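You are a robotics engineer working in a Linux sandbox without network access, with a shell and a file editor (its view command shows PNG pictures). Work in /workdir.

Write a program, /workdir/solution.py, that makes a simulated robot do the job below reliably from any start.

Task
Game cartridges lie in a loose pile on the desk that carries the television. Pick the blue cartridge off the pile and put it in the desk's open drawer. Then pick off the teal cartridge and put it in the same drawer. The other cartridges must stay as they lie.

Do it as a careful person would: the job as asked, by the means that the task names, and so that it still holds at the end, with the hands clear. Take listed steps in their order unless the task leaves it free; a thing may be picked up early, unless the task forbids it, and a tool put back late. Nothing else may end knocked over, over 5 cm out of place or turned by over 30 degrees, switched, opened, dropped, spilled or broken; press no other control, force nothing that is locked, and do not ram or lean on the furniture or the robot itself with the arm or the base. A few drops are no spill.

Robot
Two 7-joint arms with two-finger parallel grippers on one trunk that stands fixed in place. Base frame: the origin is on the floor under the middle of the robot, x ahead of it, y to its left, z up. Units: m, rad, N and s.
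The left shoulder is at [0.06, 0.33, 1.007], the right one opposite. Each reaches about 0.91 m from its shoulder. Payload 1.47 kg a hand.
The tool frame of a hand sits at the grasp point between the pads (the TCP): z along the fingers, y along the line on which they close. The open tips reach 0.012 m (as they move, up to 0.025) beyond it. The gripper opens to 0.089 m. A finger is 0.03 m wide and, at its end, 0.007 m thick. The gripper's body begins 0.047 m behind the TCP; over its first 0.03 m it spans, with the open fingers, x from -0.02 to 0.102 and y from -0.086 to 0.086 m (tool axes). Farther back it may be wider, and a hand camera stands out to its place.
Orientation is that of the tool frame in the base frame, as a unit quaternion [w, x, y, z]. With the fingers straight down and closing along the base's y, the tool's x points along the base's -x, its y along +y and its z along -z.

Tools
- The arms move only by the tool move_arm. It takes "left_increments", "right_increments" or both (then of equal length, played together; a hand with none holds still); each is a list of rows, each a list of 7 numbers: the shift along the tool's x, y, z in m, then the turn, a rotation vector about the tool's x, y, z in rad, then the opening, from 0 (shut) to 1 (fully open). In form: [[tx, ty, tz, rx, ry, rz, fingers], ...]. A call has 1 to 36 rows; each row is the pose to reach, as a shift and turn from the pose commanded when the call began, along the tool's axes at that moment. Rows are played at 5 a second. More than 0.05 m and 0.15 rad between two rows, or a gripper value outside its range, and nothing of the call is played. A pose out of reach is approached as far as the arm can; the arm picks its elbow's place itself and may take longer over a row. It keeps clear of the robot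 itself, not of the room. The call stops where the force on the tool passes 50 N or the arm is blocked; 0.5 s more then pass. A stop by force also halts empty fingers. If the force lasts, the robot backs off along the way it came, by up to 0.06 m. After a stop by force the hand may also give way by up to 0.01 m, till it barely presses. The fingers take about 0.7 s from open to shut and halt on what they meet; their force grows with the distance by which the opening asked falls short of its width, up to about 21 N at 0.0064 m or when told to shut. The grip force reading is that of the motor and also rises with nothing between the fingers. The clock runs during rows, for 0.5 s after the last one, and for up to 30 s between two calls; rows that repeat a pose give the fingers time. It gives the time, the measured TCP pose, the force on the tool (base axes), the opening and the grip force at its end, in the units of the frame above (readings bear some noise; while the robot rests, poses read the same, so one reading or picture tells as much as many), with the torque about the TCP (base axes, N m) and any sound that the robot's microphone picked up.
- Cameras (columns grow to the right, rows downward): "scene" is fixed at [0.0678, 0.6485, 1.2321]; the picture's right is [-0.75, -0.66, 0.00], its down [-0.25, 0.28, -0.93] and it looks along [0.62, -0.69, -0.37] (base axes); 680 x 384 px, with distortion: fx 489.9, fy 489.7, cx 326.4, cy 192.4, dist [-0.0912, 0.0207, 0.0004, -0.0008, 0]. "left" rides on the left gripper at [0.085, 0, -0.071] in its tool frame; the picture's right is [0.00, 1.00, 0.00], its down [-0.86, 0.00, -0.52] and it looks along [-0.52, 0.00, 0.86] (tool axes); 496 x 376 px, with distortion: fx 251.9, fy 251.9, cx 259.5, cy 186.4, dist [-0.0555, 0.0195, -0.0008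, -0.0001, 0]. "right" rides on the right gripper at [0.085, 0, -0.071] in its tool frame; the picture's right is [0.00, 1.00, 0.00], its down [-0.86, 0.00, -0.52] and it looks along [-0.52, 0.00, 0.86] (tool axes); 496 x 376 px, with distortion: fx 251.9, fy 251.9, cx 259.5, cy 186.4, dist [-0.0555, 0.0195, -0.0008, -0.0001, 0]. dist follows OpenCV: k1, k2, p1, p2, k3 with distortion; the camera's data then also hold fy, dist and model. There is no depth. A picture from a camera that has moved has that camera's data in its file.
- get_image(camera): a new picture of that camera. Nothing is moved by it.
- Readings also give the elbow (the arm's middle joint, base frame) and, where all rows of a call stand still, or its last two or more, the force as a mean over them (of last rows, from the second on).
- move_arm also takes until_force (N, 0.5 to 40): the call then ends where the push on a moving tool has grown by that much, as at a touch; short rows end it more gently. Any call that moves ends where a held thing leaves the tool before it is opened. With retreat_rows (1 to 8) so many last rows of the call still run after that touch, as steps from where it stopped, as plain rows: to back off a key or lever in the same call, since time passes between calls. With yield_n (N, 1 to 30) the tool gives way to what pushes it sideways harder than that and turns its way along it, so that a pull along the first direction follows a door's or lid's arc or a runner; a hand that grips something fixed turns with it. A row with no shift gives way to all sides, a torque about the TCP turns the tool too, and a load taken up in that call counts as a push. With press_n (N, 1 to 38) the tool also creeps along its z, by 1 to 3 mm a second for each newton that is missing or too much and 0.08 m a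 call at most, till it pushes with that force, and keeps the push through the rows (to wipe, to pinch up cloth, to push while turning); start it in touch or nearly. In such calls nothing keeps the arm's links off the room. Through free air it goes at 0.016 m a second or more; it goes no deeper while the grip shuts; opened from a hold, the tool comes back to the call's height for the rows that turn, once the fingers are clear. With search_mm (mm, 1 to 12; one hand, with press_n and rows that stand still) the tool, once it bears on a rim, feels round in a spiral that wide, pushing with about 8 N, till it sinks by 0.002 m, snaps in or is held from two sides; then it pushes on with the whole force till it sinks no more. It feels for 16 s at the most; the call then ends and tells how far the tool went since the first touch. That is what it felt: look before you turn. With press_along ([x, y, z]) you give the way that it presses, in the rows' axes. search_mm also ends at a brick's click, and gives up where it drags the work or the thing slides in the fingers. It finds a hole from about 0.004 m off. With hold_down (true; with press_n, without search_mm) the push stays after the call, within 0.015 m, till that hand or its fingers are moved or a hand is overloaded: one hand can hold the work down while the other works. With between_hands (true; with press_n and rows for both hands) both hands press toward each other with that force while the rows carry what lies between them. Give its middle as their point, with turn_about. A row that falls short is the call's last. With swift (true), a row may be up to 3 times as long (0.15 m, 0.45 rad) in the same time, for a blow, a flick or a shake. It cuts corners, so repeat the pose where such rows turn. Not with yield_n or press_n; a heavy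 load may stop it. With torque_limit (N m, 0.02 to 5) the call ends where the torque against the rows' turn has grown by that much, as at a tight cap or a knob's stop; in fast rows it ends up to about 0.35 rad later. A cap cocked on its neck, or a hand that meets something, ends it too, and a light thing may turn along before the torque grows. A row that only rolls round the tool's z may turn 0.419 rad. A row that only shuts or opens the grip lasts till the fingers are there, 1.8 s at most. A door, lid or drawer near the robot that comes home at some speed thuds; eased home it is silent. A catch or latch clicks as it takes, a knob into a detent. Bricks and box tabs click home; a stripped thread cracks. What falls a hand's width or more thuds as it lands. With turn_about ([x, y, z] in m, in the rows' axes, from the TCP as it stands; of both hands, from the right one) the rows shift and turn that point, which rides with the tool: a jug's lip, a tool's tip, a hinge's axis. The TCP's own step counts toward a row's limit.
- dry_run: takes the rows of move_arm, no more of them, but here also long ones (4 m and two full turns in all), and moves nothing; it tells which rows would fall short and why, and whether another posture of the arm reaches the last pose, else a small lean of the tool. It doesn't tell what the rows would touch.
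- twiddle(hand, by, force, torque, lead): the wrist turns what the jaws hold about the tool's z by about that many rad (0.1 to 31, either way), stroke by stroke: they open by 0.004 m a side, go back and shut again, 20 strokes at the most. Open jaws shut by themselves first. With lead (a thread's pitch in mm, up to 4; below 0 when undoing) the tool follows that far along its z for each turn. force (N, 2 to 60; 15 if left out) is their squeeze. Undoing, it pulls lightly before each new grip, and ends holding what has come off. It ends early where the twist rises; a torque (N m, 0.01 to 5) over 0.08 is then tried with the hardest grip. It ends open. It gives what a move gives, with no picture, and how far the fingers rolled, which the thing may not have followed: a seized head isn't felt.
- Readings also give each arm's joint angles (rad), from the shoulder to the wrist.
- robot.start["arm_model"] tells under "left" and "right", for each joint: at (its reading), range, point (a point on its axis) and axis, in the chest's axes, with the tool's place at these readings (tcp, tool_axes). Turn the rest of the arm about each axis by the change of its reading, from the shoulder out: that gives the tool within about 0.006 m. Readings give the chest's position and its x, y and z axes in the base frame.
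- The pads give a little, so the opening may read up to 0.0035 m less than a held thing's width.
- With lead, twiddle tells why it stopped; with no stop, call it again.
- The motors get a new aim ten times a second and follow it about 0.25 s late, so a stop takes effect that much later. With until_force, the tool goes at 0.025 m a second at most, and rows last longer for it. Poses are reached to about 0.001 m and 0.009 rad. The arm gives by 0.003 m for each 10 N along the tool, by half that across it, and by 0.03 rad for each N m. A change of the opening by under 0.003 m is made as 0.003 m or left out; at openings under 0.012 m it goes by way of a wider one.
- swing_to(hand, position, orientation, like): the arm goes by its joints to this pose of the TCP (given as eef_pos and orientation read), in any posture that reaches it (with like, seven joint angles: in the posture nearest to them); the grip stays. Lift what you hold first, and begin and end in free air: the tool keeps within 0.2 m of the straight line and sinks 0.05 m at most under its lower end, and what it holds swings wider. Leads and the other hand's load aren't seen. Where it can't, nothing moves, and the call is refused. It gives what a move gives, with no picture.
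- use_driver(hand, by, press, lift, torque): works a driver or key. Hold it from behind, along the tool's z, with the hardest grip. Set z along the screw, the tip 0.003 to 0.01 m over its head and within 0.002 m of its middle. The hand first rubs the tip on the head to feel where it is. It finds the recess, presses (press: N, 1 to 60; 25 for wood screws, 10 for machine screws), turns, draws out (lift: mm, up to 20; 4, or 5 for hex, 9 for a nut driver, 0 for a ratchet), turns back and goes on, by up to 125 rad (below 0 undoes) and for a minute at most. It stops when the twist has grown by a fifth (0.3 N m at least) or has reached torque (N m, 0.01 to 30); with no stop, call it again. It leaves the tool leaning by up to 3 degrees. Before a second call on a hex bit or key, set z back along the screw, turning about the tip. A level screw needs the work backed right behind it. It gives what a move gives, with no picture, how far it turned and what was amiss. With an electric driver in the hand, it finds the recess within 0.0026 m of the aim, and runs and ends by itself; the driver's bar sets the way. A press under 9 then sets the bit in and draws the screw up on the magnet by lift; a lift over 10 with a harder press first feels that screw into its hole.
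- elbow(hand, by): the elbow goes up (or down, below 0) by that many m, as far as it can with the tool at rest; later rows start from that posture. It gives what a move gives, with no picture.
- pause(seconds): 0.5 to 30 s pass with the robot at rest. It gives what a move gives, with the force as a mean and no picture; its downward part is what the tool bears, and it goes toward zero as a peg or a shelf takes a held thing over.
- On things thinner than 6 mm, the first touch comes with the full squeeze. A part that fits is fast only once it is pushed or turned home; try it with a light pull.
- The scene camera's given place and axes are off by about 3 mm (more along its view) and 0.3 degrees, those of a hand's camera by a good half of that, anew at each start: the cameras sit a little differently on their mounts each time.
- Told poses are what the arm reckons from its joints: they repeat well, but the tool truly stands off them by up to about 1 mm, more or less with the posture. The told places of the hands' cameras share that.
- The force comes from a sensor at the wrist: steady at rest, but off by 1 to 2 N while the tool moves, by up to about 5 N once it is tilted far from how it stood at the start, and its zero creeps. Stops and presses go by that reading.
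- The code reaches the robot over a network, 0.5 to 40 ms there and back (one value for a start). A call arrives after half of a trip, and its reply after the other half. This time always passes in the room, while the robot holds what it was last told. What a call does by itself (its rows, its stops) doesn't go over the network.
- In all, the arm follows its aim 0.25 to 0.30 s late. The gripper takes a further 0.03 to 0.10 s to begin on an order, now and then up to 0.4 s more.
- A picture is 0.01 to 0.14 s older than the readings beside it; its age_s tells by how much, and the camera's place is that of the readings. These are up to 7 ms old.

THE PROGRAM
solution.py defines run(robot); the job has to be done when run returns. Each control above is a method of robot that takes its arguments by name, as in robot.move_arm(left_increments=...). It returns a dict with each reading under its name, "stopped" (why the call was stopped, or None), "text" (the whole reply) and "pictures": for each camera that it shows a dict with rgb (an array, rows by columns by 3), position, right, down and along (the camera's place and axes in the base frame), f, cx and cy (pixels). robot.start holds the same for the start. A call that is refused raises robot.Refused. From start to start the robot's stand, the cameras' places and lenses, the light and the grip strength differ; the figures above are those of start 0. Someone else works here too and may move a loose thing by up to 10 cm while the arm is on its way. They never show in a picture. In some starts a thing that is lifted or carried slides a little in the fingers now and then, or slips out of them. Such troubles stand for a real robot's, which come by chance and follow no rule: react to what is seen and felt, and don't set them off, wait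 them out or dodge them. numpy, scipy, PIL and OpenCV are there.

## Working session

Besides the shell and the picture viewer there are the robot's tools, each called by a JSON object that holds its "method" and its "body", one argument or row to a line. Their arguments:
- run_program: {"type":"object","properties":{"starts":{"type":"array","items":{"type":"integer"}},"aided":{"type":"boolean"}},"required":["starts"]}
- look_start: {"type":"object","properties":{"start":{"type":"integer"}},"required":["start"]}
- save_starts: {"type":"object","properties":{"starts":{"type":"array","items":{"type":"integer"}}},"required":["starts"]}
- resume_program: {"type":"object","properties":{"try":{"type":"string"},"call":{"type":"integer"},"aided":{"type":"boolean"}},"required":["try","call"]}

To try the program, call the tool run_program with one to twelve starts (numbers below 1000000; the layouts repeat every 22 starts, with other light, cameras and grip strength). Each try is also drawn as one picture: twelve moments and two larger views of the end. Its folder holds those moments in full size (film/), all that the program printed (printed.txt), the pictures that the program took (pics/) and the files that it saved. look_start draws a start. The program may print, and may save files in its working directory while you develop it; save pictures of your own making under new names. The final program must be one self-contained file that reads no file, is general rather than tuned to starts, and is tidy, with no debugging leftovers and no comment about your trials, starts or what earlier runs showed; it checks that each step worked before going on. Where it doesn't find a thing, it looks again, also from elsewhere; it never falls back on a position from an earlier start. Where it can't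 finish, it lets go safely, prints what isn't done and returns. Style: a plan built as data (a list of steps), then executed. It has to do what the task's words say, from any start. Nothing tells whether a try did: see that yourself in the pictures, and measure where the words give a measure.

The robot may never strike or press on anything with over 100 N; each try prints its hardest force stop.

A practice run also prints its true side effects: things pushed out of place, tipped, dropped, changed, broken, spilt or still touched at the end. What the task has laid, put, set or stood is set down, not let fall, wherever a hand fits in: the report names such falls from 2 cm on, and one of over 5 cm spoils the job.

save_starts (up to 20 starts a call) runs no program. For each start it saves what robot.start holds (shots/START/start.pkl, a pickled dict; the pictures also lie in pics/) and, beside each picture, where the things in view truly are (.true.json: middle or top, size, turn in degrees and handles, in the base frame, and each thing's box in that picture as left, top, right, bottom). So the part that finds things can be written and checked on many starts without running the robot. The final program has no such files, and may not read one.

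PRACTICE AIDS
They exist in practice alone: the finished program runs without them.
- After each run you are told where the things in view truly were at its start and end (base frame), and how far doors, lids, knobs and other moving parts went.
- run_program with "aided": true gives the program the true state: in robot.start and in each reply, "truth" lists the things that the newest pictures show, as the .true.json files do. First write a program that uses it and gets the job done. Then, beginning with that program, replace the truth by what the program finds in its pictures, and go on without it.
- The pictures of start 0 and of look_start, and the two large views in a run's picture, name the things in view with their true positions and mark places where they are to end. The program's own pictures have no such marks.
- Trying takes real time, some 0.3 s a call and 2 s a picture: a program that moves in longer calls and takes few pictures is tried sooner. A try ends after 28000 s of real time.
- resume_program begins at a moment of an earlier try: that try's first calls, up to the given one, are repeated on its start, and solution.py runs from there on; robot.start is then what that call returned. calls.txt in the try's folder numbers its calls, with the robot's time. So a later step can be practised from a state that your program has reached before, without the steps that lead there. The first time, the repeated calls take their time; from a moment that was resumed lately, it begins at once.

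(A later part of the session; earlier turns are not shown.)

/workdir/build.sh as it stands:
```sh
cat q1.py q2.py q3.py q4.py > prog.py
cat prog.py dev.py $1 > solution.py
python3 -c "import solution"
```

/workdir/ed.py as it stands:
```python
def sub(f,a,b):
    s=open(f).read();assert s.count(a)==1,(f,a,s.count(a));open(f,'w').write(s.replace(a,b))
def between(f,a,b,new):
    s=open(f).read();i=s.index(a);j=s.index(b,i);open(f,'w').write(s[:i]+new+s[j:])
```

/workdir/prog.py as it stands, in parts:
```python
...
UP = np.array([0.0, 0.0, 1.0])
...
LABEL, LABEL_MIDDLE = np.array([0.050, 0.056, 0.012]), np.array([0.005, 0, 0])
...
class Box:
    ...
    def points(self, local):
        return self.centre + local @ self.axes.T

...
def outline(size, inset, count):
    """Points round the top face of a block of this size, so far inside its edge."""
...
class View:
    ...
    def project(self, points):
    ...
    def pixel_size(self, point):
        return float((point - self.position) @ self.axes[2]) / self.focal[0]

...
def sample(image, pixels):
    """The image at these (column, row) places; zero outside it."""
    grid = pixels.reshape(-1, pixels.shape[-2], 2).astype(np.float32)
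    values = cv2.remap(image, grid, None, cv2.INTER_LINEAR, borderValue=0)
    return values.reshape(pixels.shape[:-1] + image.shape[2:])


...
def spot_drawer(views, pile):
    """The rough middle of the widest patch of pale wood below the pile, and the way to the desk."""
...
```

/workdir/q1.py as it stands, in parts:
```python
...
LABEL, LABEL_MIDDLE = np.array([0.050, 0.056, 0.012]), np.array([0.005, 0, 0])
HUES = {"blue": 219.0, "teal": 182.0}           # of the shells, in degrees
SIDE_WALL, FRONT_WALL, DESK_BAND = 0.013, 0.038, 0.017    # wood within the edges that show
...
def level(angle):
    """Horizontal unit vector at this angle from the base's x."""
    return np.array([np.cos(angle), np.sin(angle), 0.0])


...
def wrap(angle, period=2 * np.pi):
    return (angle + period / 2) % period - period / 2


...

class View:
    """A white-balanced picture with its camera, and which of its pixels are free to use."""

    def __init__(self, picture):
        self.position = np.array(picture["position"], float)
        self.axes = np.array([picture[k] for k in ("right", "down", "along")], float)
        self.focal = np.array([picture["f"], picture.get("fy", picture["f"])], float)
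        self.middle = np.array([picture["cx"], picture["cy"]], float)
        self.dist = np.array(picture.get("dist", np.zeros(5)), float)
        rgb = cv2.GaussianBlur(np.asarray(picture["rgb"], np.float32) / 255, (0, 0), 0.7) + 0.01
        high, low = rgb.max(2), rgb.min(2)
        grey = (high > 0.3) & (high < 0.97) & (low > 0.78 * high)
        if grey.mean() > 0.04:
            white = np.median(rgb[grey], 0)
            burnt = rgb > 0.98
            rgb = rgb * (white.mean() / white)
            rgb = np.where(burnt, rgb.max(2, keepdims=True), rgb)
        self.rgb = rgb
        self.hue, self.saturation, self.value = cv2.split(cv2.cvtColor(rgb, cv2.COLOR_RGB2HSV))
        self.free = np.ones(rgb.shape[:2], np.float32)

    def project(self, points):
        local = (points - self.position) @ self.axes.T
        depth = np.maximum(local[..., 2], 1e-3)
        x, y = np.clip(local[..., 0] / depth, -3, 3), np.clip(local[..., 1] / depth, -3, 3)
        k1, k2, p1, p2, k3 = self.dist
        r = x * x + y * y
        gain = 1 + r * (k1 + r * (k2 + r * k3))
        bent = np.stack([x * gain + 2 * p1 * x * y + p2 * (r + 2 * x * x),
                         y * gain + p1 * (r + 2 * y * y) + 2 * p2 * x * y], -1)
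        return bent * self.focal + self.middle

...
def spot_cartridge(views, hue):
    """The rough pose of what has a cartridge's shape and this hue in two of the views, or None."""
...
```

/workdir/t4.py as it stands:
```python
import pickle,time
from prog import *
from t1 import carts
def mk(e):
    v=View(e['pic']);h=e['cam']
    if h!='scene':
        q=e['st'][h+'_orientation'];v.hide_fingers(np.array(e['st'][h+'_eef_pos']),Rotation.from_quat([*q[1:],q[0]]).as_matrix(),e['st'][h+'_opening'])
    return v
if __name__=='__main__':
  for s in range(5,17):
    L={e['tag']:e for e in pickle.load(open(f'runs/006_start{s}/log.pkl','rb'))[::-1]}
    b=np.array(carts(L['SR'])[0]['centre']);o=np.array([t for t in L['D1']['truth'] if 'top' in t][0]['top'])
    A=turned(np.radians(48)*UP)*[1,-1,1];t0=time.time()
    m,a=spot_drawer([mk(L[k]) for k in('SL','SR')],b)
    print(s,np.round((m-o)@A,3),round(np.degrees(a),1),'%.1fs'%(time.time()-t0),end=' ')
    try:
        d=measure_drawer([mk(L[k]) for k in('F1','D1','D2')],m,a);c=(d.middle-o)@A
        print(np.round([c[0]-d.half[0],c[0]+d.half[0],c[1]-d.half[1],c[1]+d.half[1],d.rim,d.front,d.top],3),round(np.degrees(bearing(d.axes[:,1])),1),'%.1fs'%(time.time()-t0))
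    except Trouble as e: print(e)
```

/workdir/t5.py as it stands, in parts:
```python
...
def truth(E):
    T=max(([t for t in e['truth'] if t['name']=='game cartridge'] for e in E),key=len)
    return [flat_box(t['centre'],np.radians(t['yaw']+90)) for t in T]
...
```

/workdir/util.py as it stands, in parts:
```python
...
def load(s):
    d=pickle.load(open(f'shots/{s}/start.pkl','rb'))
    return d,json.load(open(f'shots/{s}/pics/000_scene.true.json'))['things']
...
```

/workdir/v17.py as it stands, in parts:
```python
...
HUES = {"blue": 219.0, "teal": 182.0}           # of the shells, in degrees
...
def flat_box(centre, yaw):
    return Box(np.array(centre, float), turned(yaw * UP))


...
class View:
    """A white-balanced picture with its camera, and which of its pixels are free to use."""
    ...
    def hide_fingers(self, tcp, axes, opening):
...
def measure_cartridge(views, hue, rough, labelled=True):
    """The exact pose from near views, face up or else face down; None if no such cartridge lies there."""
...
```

```bash
cd /workdir; python3 - <<'EOF'
from ed import *
between('q1.py','''        high, low = rgb.max(2), rgb.min(2)
''','''        self.rgb = rgb
''','''        high = rgb.max(2)
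        greyness = rgb.min(2) / high * ((high > 0.25) & (high < 0.97))
        grey = greyness > np.clip(np.quantile(greyness, 0.78), 0.7, 0.78)
        if grey.mean() > 0.04:
            white = np.median(rgb[grey], 0)
            burnt = rgb > 0.98
            rgb = rgb * (white.mean() / white)
            rgb = np.where(burnt, rgb.max(2, keepdims=True), rgb)
''')
EOF
sh build.sh; python3 dbench.py; cat bench.py
```

```text
gain 1.0 refused 0 min [-3. -1. -4. -5. -8. -6. -8.] max [4. 2. 5. 4. 7. 9. 4.] contrast min [0.95 0.83 0.88 0.4 ]
    bad 0
gain 0.6 refused 0 min [-2. -2. -4. -5. -7. -5. -5.] max [4. 3. 5. 5. 5. 7. 4.] contrast min [0.95 0.83 0.88 0.43]
    bad 0
gain 1.25 refused 0 min [-3. -2. -4. -5. -7. -5. -5.] max [3. 3. 3. 4. 7. 9. 7.] contrast min [0.87 0.57 0.48 0.15]
    bad 0
gain 1.4 refused 3 min [ -3.  -2.  -4.  -5. -10.  -8.  -8.] max [2. 3. 3. 5. 7. 9. 4.] contrast min [0.86 0.3  0.34 0.15]
    010_start6.0 None [0.96 0.46 0.5  0.15]
    012_start25.0 None [0.92 0.3  0.4  0.21]
    016_start44.0 None [0.88 0.69 0.66 0.15]
    bad 3
gain 1.55 refused 6 min [  -4.   -8. -112.   -3.   -5.   -3.  -14.] max [9. 4. 3. 5. 5. 7. 7.] contrast min [0.8  0.2  0.32 0.14]
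    010_start6.0 None [0.9  0.23 0.34 0.23]
    012_start21.0 None [0.94 0.42 0.37 0.15]
    012_start26.0 None [0.93 0.27 0.36 0.2 ]
    012_start28.0 None [0.85 0.2  0.43 0.22]
    013_start34.0 [  -1.    1. -112.    1.    5.    7.    1.] [0.93 0.58 0.55 0.18]
    017_start116.0 None [0.93 0.29 0.33 0.3 ]
    bad 8
import os
os.environ['OMP_NUM_THREADS']=os.environ['OPENBLAS_NUM_THREADS']='1'
from t5 import *
from multiprocessing import Pool
cv2.setNumThreads(1)
def err(b,t):
    if b is None:return np.array([99,99,99,99,0.])
    return np.r_[(b.centre-t.centre)*1000,np.degrees(wrap(b.yaw-t.yaw)),b.score]
def which(T):
    c='blue' if T[0].centre[2]>.79 else 'teal';return c,T[c=='teal']
def one(run):
    L=pickle.load(open(f'{run}/log.pkl','rb'));M=[];F=[];S=[];rng=np.random.default_rng(1)
    for i,E in triples(run):
        T=truth(E);V=[mk(e) for e in E]
        if E[0]['tag'].startswith('find'):
            c,t=which(T);b=measure_cartridge(V,HUES[c],flat_box(t.centre+rng.uniform(-.008,.008,3),0));M.append((run,i,err(b,t)))
            sups=[s for s in T if abs(s.centre[2]-t.centre[2]+.012)<.003]
            if b is None or not sups:continue
            sup=min(sups,key=lambda s:np.linalg.norm(s.centre-t.centre))
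            f=measure_support(V,b);S.append((run,i,np.r_[1000*(f.centre-b.centre-sup.centre+t.centre),np.degrees(wrap(f.yaw-sup.yaw,np.pi/2)),f.score],np.linalg.norm((sup.centre-t.centre)[:2])>.022))
            for k,v in enumerate(V):
                F.append((run,i+k,err(follow_cartridge(v,HUES[c],b.moved(np.r_[rng.uniform(-.004,.004,2),0,0,0,0])),b)))
        else:
            for c,t in zip(HUES,T[:2]):
                if t.centre[2]<.75 and np.abs(V[1].project(t.centre)-[260,186]).max()<75:
                    M.append((run,i,err(measure_cartridge(V,HUES[c],flat_box(t.centre+rng.uniform(-.008,.008,3),0)),t)))
    C=[]
    for i,e in enumerate(L):
        if 'confirm' in e['tag'] and e['truth']:
            T=truth([e]);c,t=which(T)
            for k in range(2):C.append((run,i,err(follow_cartridge(mk(e),HUES[c],t.moved(np.r_[rng.uniform(-.004,.004,2),rng.uniform(-.002,.002),0,0,0])),t)))
    return M,F,S,C
if __name__=='__main__':
    runs=sorted(r for p in sys.argv[1:] for r in glob.glob('runs/'+p) if os.path.exists(r+'/log.pkl'))
    R=Pool().map(one,runs,1)
    for k,(name,lim) in enumerate((('measure',7),('follow',4),('support',5),('confirm',6))):
        A=sum((r[k] for r in R),[]);X=np.array([a[2] for a in A]);bad=(np.abs(X[:,:3]).max(1)>lim)|(np.abs(X[:,3])>5)
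        print(name,len(A),'bad',bad.sum(),'rms',np.round(np.sqrt((X[~bad,:4]**2).mean(0)),1),'score pct',np.round(np.percentile(X[~bad,4],[0,5,50]),2))
        for a,b in list(zip(A,bad)):
            if b:print('    ',a[0][5:],a[1],np.round(a[2],2).tolist(),*a[3:])
        if name=='support':print('   eased scores',np.round(np.percentile([a[2][4] for a in A if a[3]],[0,5,50,100]),2),'flush',np.round(np.percentile([a[2][4] for a in A if not a[3]],[0,5,50,100]),2))
```

```bash
cd /workdir && cat t5.py | head -30; time python3 bench.py '012_*' '016_*' '018_*'
```

```text
import pickle,time,glob,sys
from prog import *
from t4 import mk
def triples(run):
    L=pickle.load(open(f'{run}/log.pkl','rb'));i=0
    while i<len(L):
        if 'close_views' in L[i]['tag'] and i+2<len(L) and 'close_views' in L[i+2]['tag']:
            yield i,L[i:i+3];i+=3
        else:i+=1
def truth(E):
    T=max(([t for t in e['truth'] if t['name']=='game cartridge'] for e in E),key=len)
    return [flat_box(t['centre'],np.radians(t['yaw']+90)) for t in T]
if __name__=='__main__':
  for run in sorted(glob.glob('runs/010_*')):
    for i,E in triples(run):
        if not E[0]['tag'].startswith('find'):continue
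        T=truth(E);c='blue' if T[0].centre[2]>.79 else 'teal';t=T[c=='teal'];V=[mk(e) for e in E]
        if abs(t.yaw-.785)>.03:continue
        box=measure_cartridge(V,HUES[c],t)
        sup=min((b for b in T if abs(b.centre[2]-t.centre[2]+.012)<.003),key=lambda b:np.linalg.norm(b.centre-t.centre))
        points = box.points(np.vstack([outline(0, 24) - (THICK + drop) * UP for drop in (.004, .006, .008, .01,.012)]))
        hues=np.arange(0,360,15);out=[]
        for view in V[:1]:
            px=view.project(points)[None];shown=sample(view.free*~view.silhouette(box.corners(),2),px)
            votes=np.array([(sample(view.coloured(h,pale=True),px)*shown).sum() for h in hues])/shown.sum()
        fits={}
        for h in hues[votes>.08]:
            f=measure_support(V,box,h);fits[int(h)]=(round(float(votes[hues==h][0]),2),round(f.score,2),int(1000*np.linalg.norm(f.centre-box.centre-sup.centre+t.centre)))
        print(run[9:],i,c,fits)
measure 120 bad 1 rms [1.5 1.6 1.9 0.3] score pct [0.71 0.86 0.93]
     016_start44 19 [99.0, 99.0, 99.0, 99.0, 0.0]
follow 180 bad 0 rms [0.3 0.2 0.  0.1] score pct [0.81 0.88 0.94]
support 60 bad 2 rms [0.7 1.2 0.  0.3] score pct [0.17 0.21 0.46]
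     012_start23 29 [-7.79, -1.89, -1.0, -2.44, 0.33] True
     012_start24 6 [19.26, 6.91, 0.0, -0.42, 0.27] False
   eased scores [0.33 0.46 0.5  0.53] flush [0.17 0.19 0.31 0.46]
confirm 244 bad 0 rms [1.6 1.5 0.9 0.5] score pct [0.27 0.4  0.68]
real	2m57.197s
user	5m33.890s
sys	0m1.991s
```

```bash
cd /workdir && cat t4.py | head -14; cat > t16.py <<'EOF'
import pickle,numpy as np,cv2
import v17,prog
from t5 import truth
def mk(P,e):
    V=P.View(e['pic']);h=e['cam'];st=e['st'];w,*xyz=st[h+'_orientation']
    V.hide_fingers(np.array(st[h+'_eef_pos']),P.Rotation.from_quat([*xyz,w]).as_matrix(),st[h+'_opening']);return V
L=pickle.load(open('runs/016_start44/log.pkl','rb'));E=L[19:22];T=truth(E);print([e['tag'] for e in E],[t.centre for t in T])
for P in (v17,prog):
    V=[mk(P,e) for e in E];rng=np.random.default_rng(0)
    for c,t in zip(P.HUES,T):
        print(P.__name__,c,[None if b is None else (np.round(1000*(b.centre-t.centre)).tolist(),round(b.score,2),b.labelled) for b in [P.measure_cartridge(V,P.HUES[c],P.flat_box(t.centre+rng.uniform(-.008,.008,3),0)) for k in range(4)]])
cv2.imwrite('t16.png',np.vstack([np.hstack([np.uint8(np.clip(mk(P,e).rgb[:,:,::-1]*255,0,255)) for e in E]) for P in (v17,prog)]))
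EOF
python3 t16.py
```

```text
import pickle,time
from prog import *
from t1 import carts
def mk(e):
    v=View(e['pic']);h=e['cam']
    if h!='scene':
        q=e['st'][h+'_orientation'];v.hide_fingers(np.array(e['st'][h+'_eef_pos']),Rotation.from_quat([*q[1:],q[0]]).as_matrix(),e['st'][h+'_opening'])
    return v
if __name__=='__main__':
  for s in range(5,17):
    L={e['tag']:e for e in pickle.load(open(f'runs/006_start{s}/log.pkl','rb'))[::-1]}
    b=np.array(carts(L['SR'])[0]['centre']);o=np.array([t for t in L['D1']['truth'] if 'top' in t][0]['top'])
    A=turned(np.radians(48)*UP)*[1,-1,1];t0=time.time()
    m,a=spot_drawer([mk(L[k]) for k in('SL','SR')],b)
['find/locate/close_views', 'find/locate/close_views', 'find/locate/close_views'] [array([0.875, 0.252, 0.684]), array([ 0.838, -0.06 ,  0.818]), array([ 0.9  , -0.012,  0.818]), array([ 0.84 , -0.073,  0.806]), array([ 0.891, -0.007,  0.806]), array([0.956, 0.044, 0.806])]
v17 blue [([-1.0, 4.0, -5.0], 0.88, True), ([-1.0, 4.0, -5.0], 0.88, True), ([-1.0, 4.0, -5.0], 0.89, True), ([-1.0, 4.0, -5.0], 0.87, True)]
v17 teal [([1.0, -0.0, -2.0], 0.86, True), ([1.0, -0.0, -2.0], 0.85, True), ([1.0, -0.0, -2.0], 0.86, True), ([1.0, -0.0, -2.0], 0.85, True)]
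prog blue [([-1.0, 4.0, -5.0], 0.88, True), ([-1.0, 4.0, -5.0], 0.89, True), ([-1.0, 4.0, -5.0], 0.89, True), ([-1.0, 4.0, -5.0], 0.89, True)]
prog teal [None, None, None, None]
```

View /workdir/t16.png

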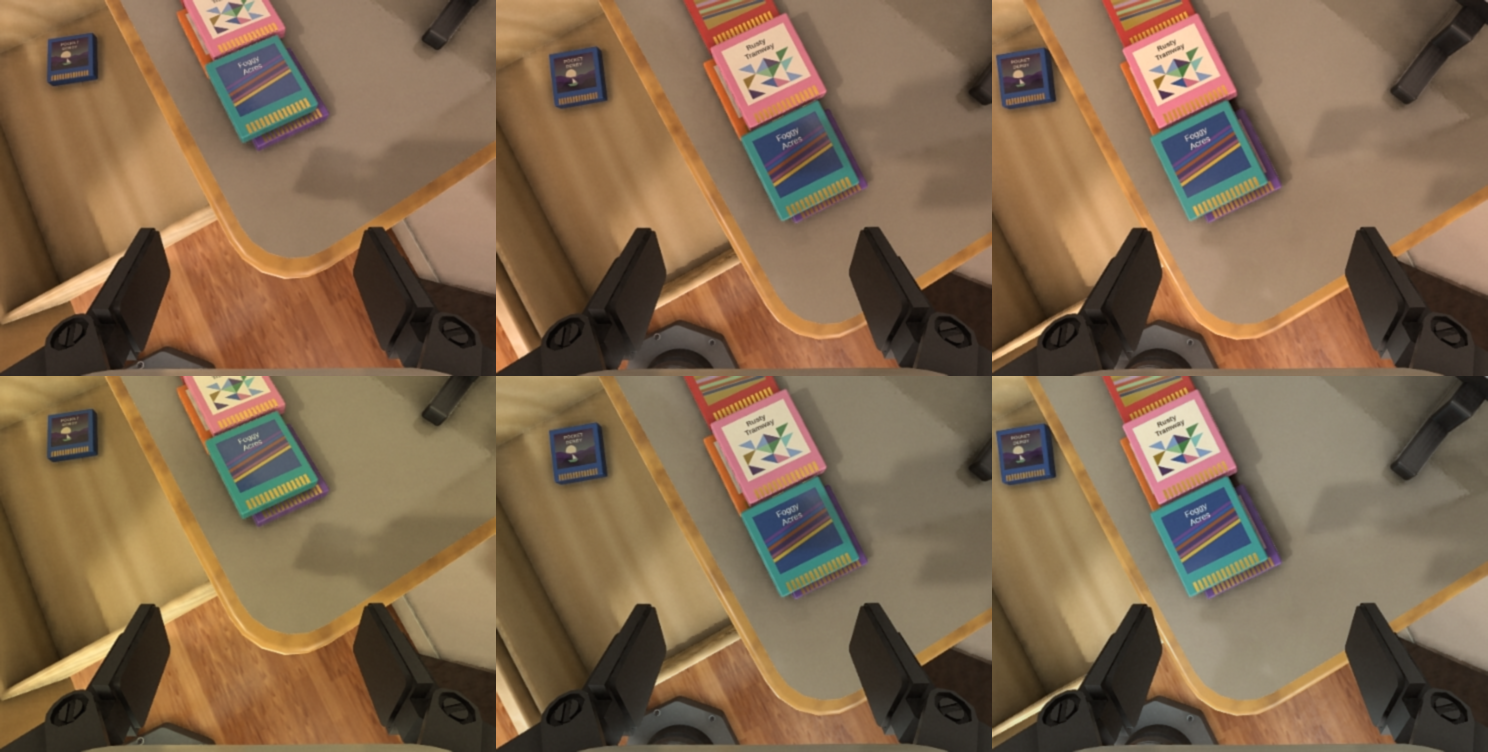

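```bash
cd /workdir && cat > wset.py <<'EOF'
import pickle,glob,os,numpy as np,cv2
from prog import *
from t4 import mk
from t5 import truth
D=[];seen=set()
for run in sorted(glob.glob('runs/01*_start*'),reverse=True):
    s=int(run.split('start')[1])
    if s in seen or not os.path.exists(run+'/log.pkl'):continue
    seen.add(s)
    for i,e in enumerate(pickle.load(open(run+'/log.pkl','rb'))):
        if not e['truth']:continue
        T=truth([e]);V=mk(e);raw=cv2.GaussianBlur(np.float32(e['pic']['rgb'])/255,(0,0),.7)+.01
        if len(T)<2 or abs(T[1].centre[2]-.818)>.003 and T[1].centre[2]>.7:continue
        sh={}
        for c,t in zip(HUES,T):
            if c=='teal' and T[0].centre[2]>.79:continue
            px=V.project(t.points(LABEL_MIDDLE+outline(LABEL,-.0036,8)));ok=sample(V.free,px)>.99
            if ok.sum()>16 and V.pixel_size(t.centre)<.0016:
                col=np.median(sample(raw,px)[ok],0)
                if col[2]>col[0]*1.2:sh[c]=col
        D.append(dict(s=s,i=i,tag=e['tag'],cam=e['cam'],rgb=np.float16(raw[::4,::4]),sh=sh))
pickle.dump(D,open('wset.pkl','wb'));print(len(D),len(seen))
EOF
python3 wset.py; cat > wtest.py <<'EOF'
import pickle,numpy as np,cv2,colorsys
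D=pickle.load(open('wset.pkl','rb'))
def none(rgb):return np.ones(3)
def old(rgb):
    hi,lo=rgb.max(2),rgb.min(2);g=(hi>.3)&(hi<.97)&(lo>.78*hi)
    return np.median(rgb[g],0) if g.mean()>.04 else np.ones(3)
def new(rgb):
    hi=rgb.max(2);gr=rgb.min(2)/hi*((hi>.25)&(hi<.97));g=gr>np.clip(np.quantile(gr,.78),.7,.78)
    return np.median(rgb[g],0) if g.mean()>.04 else np.ones(3)
def mode(sig,pr,c=(.06,-.09)):
    def f(rgb):
        hi=rgb.max(2);p=rgb[(hi>.2)&(hi<.97)];t=np.log(p[:,[0,2]]/p[:,1:2])
        e=np.linspace(-.4,.4,81);H=np.histogram2d(t[:,0],t[:,1],(e,e))[0];m=(e[1:]+e[:-1])/2
        H=cv2.GaussianBlur(H,(0,0),sig)*np.exp(-((m[:,None]-c[0])**2+(m-c[1])**2)/2/pr**2)
        a,b=np.unravel_index(H.argmax(),H.shape);return np.exp([m[a],0,m[b]])
    return f
def wmean(pr,c=(.06,-.09),its=3):
    def f(rgb):
        hi=rgb.max(2);p=rgb[(hi>.2)&(hi<.97)];t=np.log(p/p[:,1:2]);m=np.array([c[0],0,c[1]])
        for k in range(its):m=np.average(t,0,np.exp(-((t-m)**2).sum(1)/2/pr**2))
        return np.exp(m)
    return f
M=dict(none=none,old=old,new=new,mode1=mode(1.5,.1),mode2=mode(2,.15),mode3=mode(2,.07),wm1=wmean(.08),wm2=wmean(.05),wm3=wmean(.08,its=1),wm4=wmean(.08,(0,0),3))
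if __name__=='__main__':
  for n,f in M.items():
    H={'blue':[],'teal':[]}
    for d in D:
        if not d['sh']:continue
        w=f(np.float32(d['rgb']))
        for c,col in d['sh'].items():
            h,s,v=colorsys.rgb_to_hsv(*(col/w));H[c].append((h*360,s))
    print(n.ljust(6),*['%s n%d h%s smin %.2f'%(c,len(h),np.percentile(np.array(h)[:,0],[0,1,5,50,95,99,100]).round().astype(int).tolist(),np.percentile(np.array(h)[:,1],1)) for c,h in H.items()])
EOF
python3 wtest.py
```

```text
1367 37
none   blue n1100 h[201, 214, 218, 220, 226, 241, 254] smin 0.28 teal n595 h[164, 169, 171, 179, 185, 188, 193] smin 0.38
old    blue n1100 h[210, 218, 220, 222, 227, 235, 243] smin 0.36 teal n595 h[169, 170, 184, 190, 194, 196, 200] smin 0.46
new    blue n1100 h[210, 217, 220, 222, 226, 235, 243] smin 0.38 teal n595 h[158, 180, 186, 191, 195, 197, 200] smin 0.47
mode1  blue n1100 h[209, 218, 220, 222, 226, 235, 243] smin 0.37 teal n595 h[180, 182, 185, 190, 193, 196, 200] smin 0.45
mode2  blue n1100 h[209, 218, 220, 222, 226, 235, 243] smin 0.38 teal n595 h[180, 183, 185, 190, 193, 197, 201] smin 0.46
mode3  blue n1100 h[209, 218, 220, 222, 226, 235, 243] smin 0.37 teal n595 h[181, 183, 185, 190, 193, 196, 199] smin 0.45
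wm1    blue n1100 h[210, 218, 220, 222, 226, 235, 244] smin 0.38 teal n595 h[182, 184, 186, 190, 194, 197, 200] smin 0.47
wm2    blue n1100 h[210, 218, 220, 222, 226, 235, 244] smin 0.38 teal n595 h[180, 183, 185, 190, 193, 197, 200] smin 0.46
wm3    blue n1100 h[209, 217, 220, 222, 226, 235, 244] smin 0.37 teal n595 h[182, 184, 186, 190, 193, 196, 200] smin 0.46
wm4    blue n1100 h[209, 218, 220, 222, 226, 235, 244] smin 0.37 teal n595 h[181, 184, 186, 190, 193, 196, 200] smin 0.47
```

```bash
cd /workdir; python3 - <<'EOF'
from ed import *
between('q1.py','''        rgb = cv2.GaussianBlur(np.asarray(picture''','''    def project(''','''        self.rgb = white_balanced(cv2.GaussianBlur(np.float32(picture["rgb"]) / 255, (0, 0), 0.7) + 0.01)
        self.hue, self.saturation, self.value = cv2.split(cv2.cvtColor(self.rgb, cv2.COLOR_RGB2HSV))
        self.free = np.ones(self.hue.shape, np.float32)

''')
sub('q1.py','''class View:
''','''def white_balanced(rgb):
    """The picture with its prevailing near-grey made grey; burnt-out channels stay the brightest."""
    pixels = rgb[::4, ::4].reshape(-1, 3)
    usable = (pixels.max(1) > 0.2) & (pixels.max(1) < 0.97)
    tints, cast = np.log(pixels / pixels[:, 1:2]), np.zeros(3)
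    for _ in range(3):
        cast = np.average(tints, 0, usable * np.exp(-80 * np.sum((tints - cast) ** 2, 1)) + 1e-12)
    balanced = np.float32(rgb * np.exp(cast.mean() - cast))
    return np.where(rgb > 0.98, balanced.max(2, keepdims=True), balanced)


class View:
''')
sub('q1.py','{"blue": 219.0, "teal": 182.0}','{"blue": 222.0, "teal": 187.0}')
sub('t4.py','''    v=View(e['pic']);''','''    import os;G=np.array(eval(os.environ.get('GAIN','1,1,1')))
    v=View(dict(e['pic'],rgb=np.uint8(np.clip(e['pic']['rgb']*G,0,255))));''')
EOF
sh build.sh; cat > sbench.py <<'EOF'
import os
os.environ['OMP_NUM_THREADS']=os.environ['OPENBLAS_NUM_THREADS']='1'
import pickle,glob,numpy as np,cv2
from prog import *
from t4 import mk
from multiprocessing import Pool
MID={0:(.804,.156),1:(.698,.192),2:(.733,.157)};B={0:(.843,-.055,.83),1:(.737,-.02,.83),2:(.772,-.055,.83)}
def lay(s): return 0 if s%22 in (0,3,6) else 1 if s%22 in (1,4,7) else 2
if not os.path.exists('sset.pkl'):
    S={}
    for r in sorted(glob.glob('runs/01*_start*')):
        if os.path.exists(r+'/log.pkl'):S[int(r.split('start')[1])]=pickle.load(open(r+'/log.pkl','rb'))[:3]
    pickle.dump(S,open('sset.pkl','wb'))
S=pickle.load(open('sset.pkl','rb'))
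def one(s):
    V=[mk(e) for e in S[s]];b=spot_cartridge(V,HUES['blue'])
    if b is None:return s,np.full(7,99.)
    try:m,a=spot_drawer(V,b.centre)
    except Trouble:return s,np.r_[1000*(b.centre-B[lay(s)]),b.score*100,99,99,99]
    d=m-np.r_[MID[lay(s)],0]
    return s,np.r_[1000*(b.centre-B[lay(s)]),b.score*100,1000*d@level(np.radians(48)),1000*d@level(np.radians(-42))+30,np.degrees(wrap(a))+42]
if __name__=='__main__':
    for G in ('1,1,1','1.3,1.25,1.2','.65,.6,.55','1.06,1,.93','.94,1,1.07'):
        os.environ['GAIN']=G
        with Pool(2) as p:R=p.map(one,list(S))
        E=np.array([e for s,e in R]);bad=(np.abs(E)>[15,15,15,98,45,45,5]).any(1)
        print(G,len(R),'min',E[~bad].min(0).round(),'max',E[~bad].max(0).round(),[(s,e.round().tolist()) for (s,e),b in zip(R,bad) if b])
EOF
python3 dbench.py; time python3 sbench.py
```

```text
gain 1.0 refused 0 min [ -2.  -1.  -4.  -5. -10.  -8.  -8.] max [3. 3. 5. 4. 5. 7. 4.] contrast min [0.95 0.87 0.9  0.4 ]
    bad 0
gain 0.6 refused 0 min [-2. -2. -4. -5. -5. -3. -5.] max [3. 2. 5. 5. 7. 9. 4.] contrast min [0.95 0.78 0.88 0.44]
    bad 0
gain 1.25 refused 0 min [-2. -1. -6. -5. -8. -6. -5.] max [3. 3. 3. 4. 7. 9. 4.] contrast min [0.95 0.55 0.51 0.17]
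    bad 0
gain 1.4 refused 3 min [  -3.   -1. -114.   -5.  -10.   -8.   -5.] max [3. 3. 3. 4. 7. 9. 4.] contrast min [0.93 0.28 0.35 0.15]
    012_start25.0 None [0.93 0.28 0.41 0.2 ]
    012_start28.0 [  -3.    1. -114.   -3.   -2.   -0.   -2.] [0.94 0.55 0.55 0.17]
    016_start44.0 None [0.98 0.72 0.69 0.15]
    017_start113.0 None [0.97 0.78 0.69 0.15]
    bad 4
gain 1.55 refused 6 min [ -4.  -7. -32.  -5.  -7.  -5.  -5.] max [4. 4. 3. 5. 5. 7. 4.] contrast min [0.82 0.23 0.33 0.15]
    010_start6.0 None [0.9  0.26 0.38 0.21]
    012_start25.0 None [0.82 0.29 0.37 0.2 ]
    012_start26.0 None [0.93 0.26 0.38 0.28]
    012_start28.0 None [0.84 0.23 0.47 0.21]
    013_start34.0 [ -0.   1. -32.  -1.   5.   7.   4.] [0.95 0.49 0.54 0.16]
    016_start44.0 None [0.96 0.4  0.54 0.15]
    bad 7
1,1,1 37 min [-11.  -8. -12.  66. -12. -13.  -1.] max [10.  5.  7. 87.  9. 10.  2.] [(12, [-15.0, -9.0, 10.0, 71.0, -13.0, -0.0, 1.0])]
1.3,1.25,1.2 37 min [-11.  -8. -12.  66. -10. -15.  -1.] max [11.  6.  7. 87. 10. 11.  2.] [(12, [-15.0, -9.0, 11.0, 72.0, -11.0, 2.0, 1.0])]
.65,.6,.55 37 min [ -7.  -9. -12.  62. -12. -13.  -1.] max [10.  2.  5. 85. 26. 24.  2.] [(10, [0.0, -2.0, 4.0, 67.0, 48.0, 65.0, 1.0]), (12, [-15.0, -9.0, 11.0, 71.0, -15.0, -1.0, -1.0]), (20, [15.0, 19.0, -16.0, 73.0, -9.0, 1.0, 0.0]), (23, [-5.0, 1.0, 6.0, 67.0, 26.0, 51.0, 0.0]), (44, [-6.0, -6.0, -9.0, 73.0, 47.0, 35.0, -1.0])]
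1.06,1,.93 37 min [ -7.  -9. -13.  63. -11. -13.  -1.] max [10.  6.  7. 87. 33. 29.  2.] [(12, [-15.0, -9.0, 10.0, 71.0, -13.0, -0.0, 1.0])]
.94,1,1.07 37 min [-14.  -8. -13.  66. -13. -13.  -1.] max [10.  6.  9. 86.  9.  9.  2.] []
real	1m31.425s
user	2m47.326s
sys	0m0.833s
```

```bash
cd /workdir && python3 bench.py '012_*' '016_*' '018_*'; GAIN=1.35,1.3,1.2 python3 bench.py '012_start2[0-5]' '016_*'; GAIN=.7,.65,.6 python3 bench.py '012_start2[0-5]' '016_*'
```

```text
measure 120 bad 0 rms [1.5 1.6 1.9 0.3] score pct [0.7  0.85 0.93]
follow 183 bad 0 rms [0.3 0.2 0.  0.1] score pct [0.82 0.88 0.95]
support 61 bad 1 rms [0.7 1.4 0.  0.2] score pct [0.18 0.19 0.46]
     012_start23 29 [-7.78, -1.81, -1.0, -2.45, 0.33] True
   eased scores [0.33 0.47 0.5  0.53] flush [0.18 0.19 0.3  0.45]
confirm 244 bad 0 rms [1.5 1.5 0.9 0.5] score pct [0.25 0.4  0.68]
measure 81 bad 1 rms [1.1 1.6 1.9 0.3] score pct [0.68 0.86 0.93]
     016_start44 19 [99.0, 99.0, 99.0, 99.0, 0.0]
follow 120 bad 1 rms [0.3 0.2 0.  0.1] score pct [0.77 0.86 0.95]
     016_start44 24 [99.0, 99.0, 99.0, 99.0, 0.0]
support 40 bad 1 rms [1.  1.4 0.  0.3] score pct [0.18 0.24 0.42]
     012_start23 29 [-6.93, -0.99, -1.0, -1.99, 0.33] True
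   eased scores [0.33 0.35 0.49 0.53] flush [0.18 0.2  0.28 0.42]
confirm 164 bad 4 rms [1.2 1.5 0.9 0.5] score pct [0.37 0.45 0.69]
     016_start44 22 [99.0, 99.0, 99.0, 99.0, 0.0]
     016_start44 22 [99.0, 99.0, 99.0, 99.0, 0.0]
     016_start44 23 [99.0, 99.0, 99.0, 99.0, 0.0]
     016_start44 23 [99.0, 99.0, 99.0, 99.0, 0.0]
measure 81 bad 2 rms [1.1 1.6 1.9 0.3] score pct [0.73 0.87 0.93]
     016_start44 19 [99.0, 99.0, 99.0, 99.0, 0.0]
     016_start44 24 [99.0, 99.0, 99.0, 99.0, 0.0]
follow 117 bad 0 rms [0.3 0.2 0.  0.1] score pct [0.81 0.88 0.94]
support 39 bad 1 rms [0.7 1.2 0.  0.3] score pct [0.18 0.19 0.44]
     012_start23 29 [-8.38, -2.32, -1.0, -2.67, 0.33] True
   eased scores [0.33 0.44 0.49 0.53] flush [0.18 0.18 0.3  0.43]
confirm 164 bad 6 rms [1.2 1.6 0.9 0.4] score pct [0.37 0.46 0.7 ]
     012_start23 33 [99.0, 99.0, 99.0, 99.0, 0.0]
     012_start23 33 [99.0, 99.0, 99.0, 99.0, 0.0]
     016_start44 22 [99.0, 99.0, 99.0, 99.0, 0.0]
     016_start44 22 [99.0, 99.0, 99.0, 99.0, 0.0]
     016_start44 23 [99.0, 99.0, 99.0, 99.0, 0.0]
     016_start44 23 [99.0, 99.0, 99.0, 99.0, 0.0]
```

```bash
cd /workdir && cat > wtest2.py <<'EOF'
from wtest import *
import collections
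f=wmean(.08);C=collections.defaultdict(list)
for d in D:
    if 'ease_out' in d['tag'] or 'pick' in d['tag']:C[d['s'],d['cam']].append(np.log(f(np.float32(d['rgb']))))
A=np.array([np.median(c,0) for c in C.values()]);print(len(A),'R/G',np.percentile(A[:,0],[0,5,50,95,100]).round(2),'B/G',np.percentile(A[:,2],[0,5,50,95,100]).round(2))
for G in ((1.07,1,.92),(.93,1,1.08),(1,1.06,1),(1,.94,1)):
  print(G)
  for n,f in dict(now=wmean(.08,(0,0),3),warm=wmean(.08,(.08,-.08),3),wide=wmean(.11,(.08,-.08),3),wide1=wmean(.12,(.08,-.08),2),w5=wmean(.1,(0,0),5)).items():
    H={'blue':[],'teal':[]}
    for d in D:
        if not d['sh']:continue
        w=f(np.float32(d['rgb'][::2,::2])*G)
        for c,col in d['sh'].items():
            h,s,v=colorsys.rgb_to_hsv(*(col*G/w));H[c].append((h*360,s))
    print('  ',n.ljust(6),*['%s h%s smin %.2f'%(c,np.percentile(np.array(h)[:,0],[0,1,5,50,95,99,100]).round().astype(int).tolist(),np.percentile(np.array(h)[:,1],1)) for c,h in H.items()])
EOF
python3 wtest2.py
```

```text
74 R/G [-0.01  0.01  0.05  0.1   0.19] B/G [-0.2  -0.16 -0.12 -0.08 -0.05]
(1.07, 1, 0.92)
   now    blue h[203, 216, 220, 222, 226, 235, 244] smin 0.36 teal h[141, 163, 184, 189, 193, 196, 200] smin 0.44
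   warm   blue h[209, 217, 220, 222, 226, 235, 244] smin 0.37 teal h[181, 184, 186, 190, 193, 196, 200] smin 0.46
   wide   blue h[210, 218, 221, 222, 226, 235, 243] smin 0.38 teal h[186, 187, 189, 191, 195, 197, 200] smin 0.48
   wide1  blue h[210, 218, 221, 222, 226, 235, 244] smin 0.38 teal h[185, 186, 188, 191, 194, 197, 200] smin 0.48
   w5     blue h[201, 218, 221, 222, 226, 235, 244] smin 0.37 teal h[140, 186, 188, 191, 195, 197, 200] smin 0.46
(0.93, 1, 1.08)
   now    blue h[210, 218, 220, 222, 226, 235, 244] smin 0.38 teal h[181, 184, 186, 190, 194, 197, 200] smin 0.47
   warm   blue h[210, 218, 221, 223, 226, 235, 243] smin 0.38 teal h[186, 187, 189, 191, 203, 204, 205] smin 0.48
   wide   blue h[210, 219, 221, 223, 226, 235, 242] smin 0.38 teal h[187, 189, 190, 194, 203, 204, 205] smin 0.52
   wide1  blue h[211, 219, 222, 223, 226, 234, 242] smin 0.40 teal h[188, 189, 190, 195, 202, 203, 204] smin 0.52
   w5     blue h[210, 218, 221, 223, 226, 235, 243] smin 0.38 teal h[186, 188, 189, 191, 200, 202, 204] smin 0.49
(1, 1.06, 1)
   now    blue h[209, 217, 220, 222, 226, 235, 244] smin 0.37 teal h[179, 183, 185, 190, 193, 196, 200] smin 0.46
   warm   blue h[209, 218, 220, 222, 226, 235, 244] smin 0.38 teal h[181, 184, 186, 190, 193, 197, 200] smin 0.47
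   wide   blue h[210, 218, 221, 223, 226, 235, 243] smin 0.38 teal h[187, 188, 190, 192, 197, 200, 201] smin 0.48
   wide1  blue h[210, 218, 221, 223, 226, 235, 243] smin 0.38 teal h[187, 188, 189, 192, 196, 198, 200] smin 0.49
   w5     blue h[210, 218, 221, 222, 226, 235, 243] smin 0.38 teal h[185, 187, 189, 191, 196, 198, 200] smin 0.48
(1, 0.94, 1)
   now    blue h[209, 218, 220, 222, 226, 235, 244] smin 0.38 teal h[181, 184, 186, 190, 193, 197, 200] smin 0.46
   warm   blue h[210, 218, 220, 222, 226, 235, 244] smin 0.38 teal h[183, 185, 186, 190, 195, 198, 200] smin 0.47
   wide   blue h[210, 218, 221, 223, 226, 235, 243] smin 0.38 teal h[187, 189, 190, 192, 200, 202, 204] smin 0.49
   wide1  blue h[210, 218, 221, 223, 226, 235, 243] smin 0.38 teal h[187, 189, 190, 193, 199, 200, 202] smin 0.49
   w5     blue h[210, 218, 221, 223, 226, 235, 243] smin 0.38 teal h[186, 187, 189, 191, 197, 199, 200] smin 0.48
```

```bash
cd /workdir && python3 - <<'EOF'
from ed import *
sub('q1.py','''    tints, cast = np.log(pixels / pixels[:, 1:2]), np.zeros(3)
''','''    tints = np.log(pixels / pixels[:, 1:2])
    cast = np.array([0.06, 0, -0.09])       # indoor light is warm
''')
EOF
sh build.sh; python3 dbench.py 1 .6 1.25 1.4; python3 sbench.py; GAIN=1.35,1.3,1.2 python3 bench.py '012_start23' '016_*' '018_*'
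```

```text
gain 1.0 refused 0 min [ -2.  -1.  -4.  -5. -10.  -8.  -8.] max [3. 2. 5. 4. 5. 7. 4.] contrast min [0.94 0.86 0.9  0.4 ]
    bad 0
gain 0.6 refused 0 min [-2. -2. -4. -5. -5. -3. -5.] max [3. 2. 5. 5. 7. 9. 4.] contrast min [0.95 0.76 0.86 0.44]
    bad 0
gain 1.25 refused 0 min [-2. -1. -6. -5. -8. -6. -5.] max [3. 3. 3. 4. 7. 9. 4.] contrast min [0.95 0.53 0.52 0.18]
    bad 0
gain 1.4 refused 3 min [ -3.  -1. -97.  -5. -10.  -8.  -5.] max [3. 3. 3. 4. 5. 7. 4.] contrast min [0.92 0.28 0.36 0.14]
    012_start25.0 None [0.92 0.28 0.43 0.2 ]
    012_start28.0 None [0.93 0.53 0.55 0.14]
    016_start44.0 [  3.   0. -97.  -2.   5.   7.   4.] [0.98 0.71 0.69 0.16]
    017_start113.0 None [0.98 0.78 0.69 0.15]
    bad 4
1,1,1 37 min [-11.  -9. -13.  66. -12. -14.  -1.] max [11.  6.  8. 86.  9.  9.  2.] [(12, [-16.0, -10.0, 12.0, 71.0, -15.0, 0.0, 1.0])]
1.3,1.25,1.2 37 min [-14.  -8. -12.  66. -11. -13.  -1.] max [11.  6. 10. 86.  8.  8.  2.] []
.65,.6,.55 37 min [-14.  -9. -12.  66. -13. -13.  -1.] max [10.  6. 10. 86.  9. 13.  2.] []
1.06,1,.93 37 min [-12.  -8. -13.  66. -12. -13.  -1.] max [10.  7.  8. 86.  7.  9.  2.] [(12, [-15.0, -9.0, 11.0, 72.0, -13.0, 0.0, 1.0])]
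.94,1,1.07 37 min [-11.  -8. -13.  66. -13. -13.  -1.] max [10.  6.  8. 85.  8. 13.  2.] [(12, [-16.0, -10.0, 11.0, 72.0, -15.0, -0.0, 2.0])]
measure 49 bad 0 rms [1.  1.3 1.8 0.3] score pct [0.73 0.85 0.93]
follow 75 bad 0 rms [0.3 0.3 0.  0.1] score pct [0.77 0.84 0.95]
support 25 bad 1 rms [0.8 1.2 0.  0.3] score pct [0.18 0.19 0.45]
     012_start23 29 [-6.57, -0.72, -1.0, -1.95, 0.33] True
   eased scores [0.33 0.41 0.5  0.52] flush [0.18 0.19 0.28 0.42]
confirm 100 bad 0 rms [1.1 1.2 0.9 0.4] score pct [0.29 0.4  0.72]
```

```bash
cd /workdir; sed -n 13,18p runs/018_start111/calls.txt; cat prog.py > solution.py; cat >> solution.py <<'EOF'

def run(robot):
    st=robot.start
    def pose(o):
        w,*xyz=o['left_orientation'];return np.array(o['left_eef_pos']),Rotation.from_quat([*xyz,w]).as_matrix()
    def go(o,d,n,**k):
        p,A=pose(o);return robot.move_arm(left_increments=[np.r_[(np.array(d)*(i+1)/n)@A,0,0,0,1].tolist() for i in range(n)],**k)
    def show(t,o):print(t,o['time_s'],o['left_eef_pos'],o['left_wrist_force'],o['left_wrist_torque'])
    o=st
    for k in range(2):
        show('before',o);o=go(o,[0,0,-.105],35,until_force=2.5);show('touch',o);print(o['stopped'])
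        p,A=pose(o);o2=robot.move_arm(left_increments=[[0,0,0,0,0,0,1]]*8,press_n=3,press_along=(-UP@A).tolist());show('press',o2)
        o=go(o2,[0,0,.775-o2['left_eef_pos'][2]],4);o=go(o,[.03,-.025,0],3)
EOF
```

```text
13 17.6 s swing_to
14 17.7 s get_image
15 22.9 s move_arm
16 26.4 s move_arm
17 28.6 s move_arm
18 30.1 s move_arm
```

{"method": "resume_program", "body": {
  "try": "018_start111",
  "call": 15
}}

```text
start 111: the program ran to its end; ended at 42 s after 8 calls; force stops 0; side effects: none; picture: runs/019_start111/film.png
truly, at the start (base frame, m): game cartridge middle [0.737, -0.02, 0.83], turned -45.0 degrees; near maple desk drawer compartment top [0.698, 0.192, 0.678], turned -132.0 degrees; game cartridge middle [0.732, -0.024, 0.818], turned -45.0 degrees; game cartridge middle [0.794, 0.023, 0.818], turned -45.0 degrees; near maple desk drawer middle [0.677, 0.214, 0.699], slid to 0.28 (shut 0.0, open 0.28)
truly, at the end (base frame, m): game cartridge middle [0.737, -0.02, 0.83], turned -45.0 degrees; near maple desk drawer compartment top [0.698, 0.192, 0.678], turned -132.0 degrees; game cartridge middle [0.732, -0.024, 0.818], turned -45.0 degrees; game cartridge middle [0.794, 0.023, 0.818], turned -45.0 degrees; near maple desk drawer middle [0.677, 0.214, 0.699], slid to 0.28 (shut 0.0, open 0.28); game cartridge middle [0.85, 0.08, 0.806], turned -45.0 degrees; game cartridge middle [0.785, 0.029, 0.806], turned -45.0 degrees; game cartridge middle [0.734, -0.037, 0.806], turned -45.0 degrees; television middle [1.044, 0.179, 1.097], turned -110.0 degrees
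truly, parts that move: near maple desk drawer slides from 0 (shut) to 280 (open) mm: 280 at the start, 280 to 280 on the way, 280 at the end
before 22.9 [0.7214, 0.3292, 0.7761] [-0.2, -0.1, 0.2] [-0.03, 0.04, 0.01]
touch 26.4 [0.7217, 0.3284, 0.7374] [0.7, -0.7, 1.0] [0.02, 0.15, 0.05]
stopped in row 15 (left hand): the force on the tool changed by as much as was asked; the commanded pose now lies on the row's line, as far along as the tool got
press 28.6 [0.7217, 0.3285, 0.737] [0.8, -1.3, 2.8] [0.1, 0.27, 0.06]
before 31.1 [0.7511, 0.3036, 0.7729] [0.0, 0.3, 0.0] [-0.06, 0.04, -0.01]
touch 37.1 [0.7504, 0.3044, 0.6969] [0.0, -0.2, 0.7] [-0.04, 0.04, 0.01]
stopped in row 27 (left hand): the force on the tool changed by as much as was asked; the commanded pose now lies on the row's line, as far along as the tool got
press 39.2 [0.7507, 0.3042, 0.6968] [-1.0, 0.4, 3.9] [-0.02, 0.1, 0.02]
```

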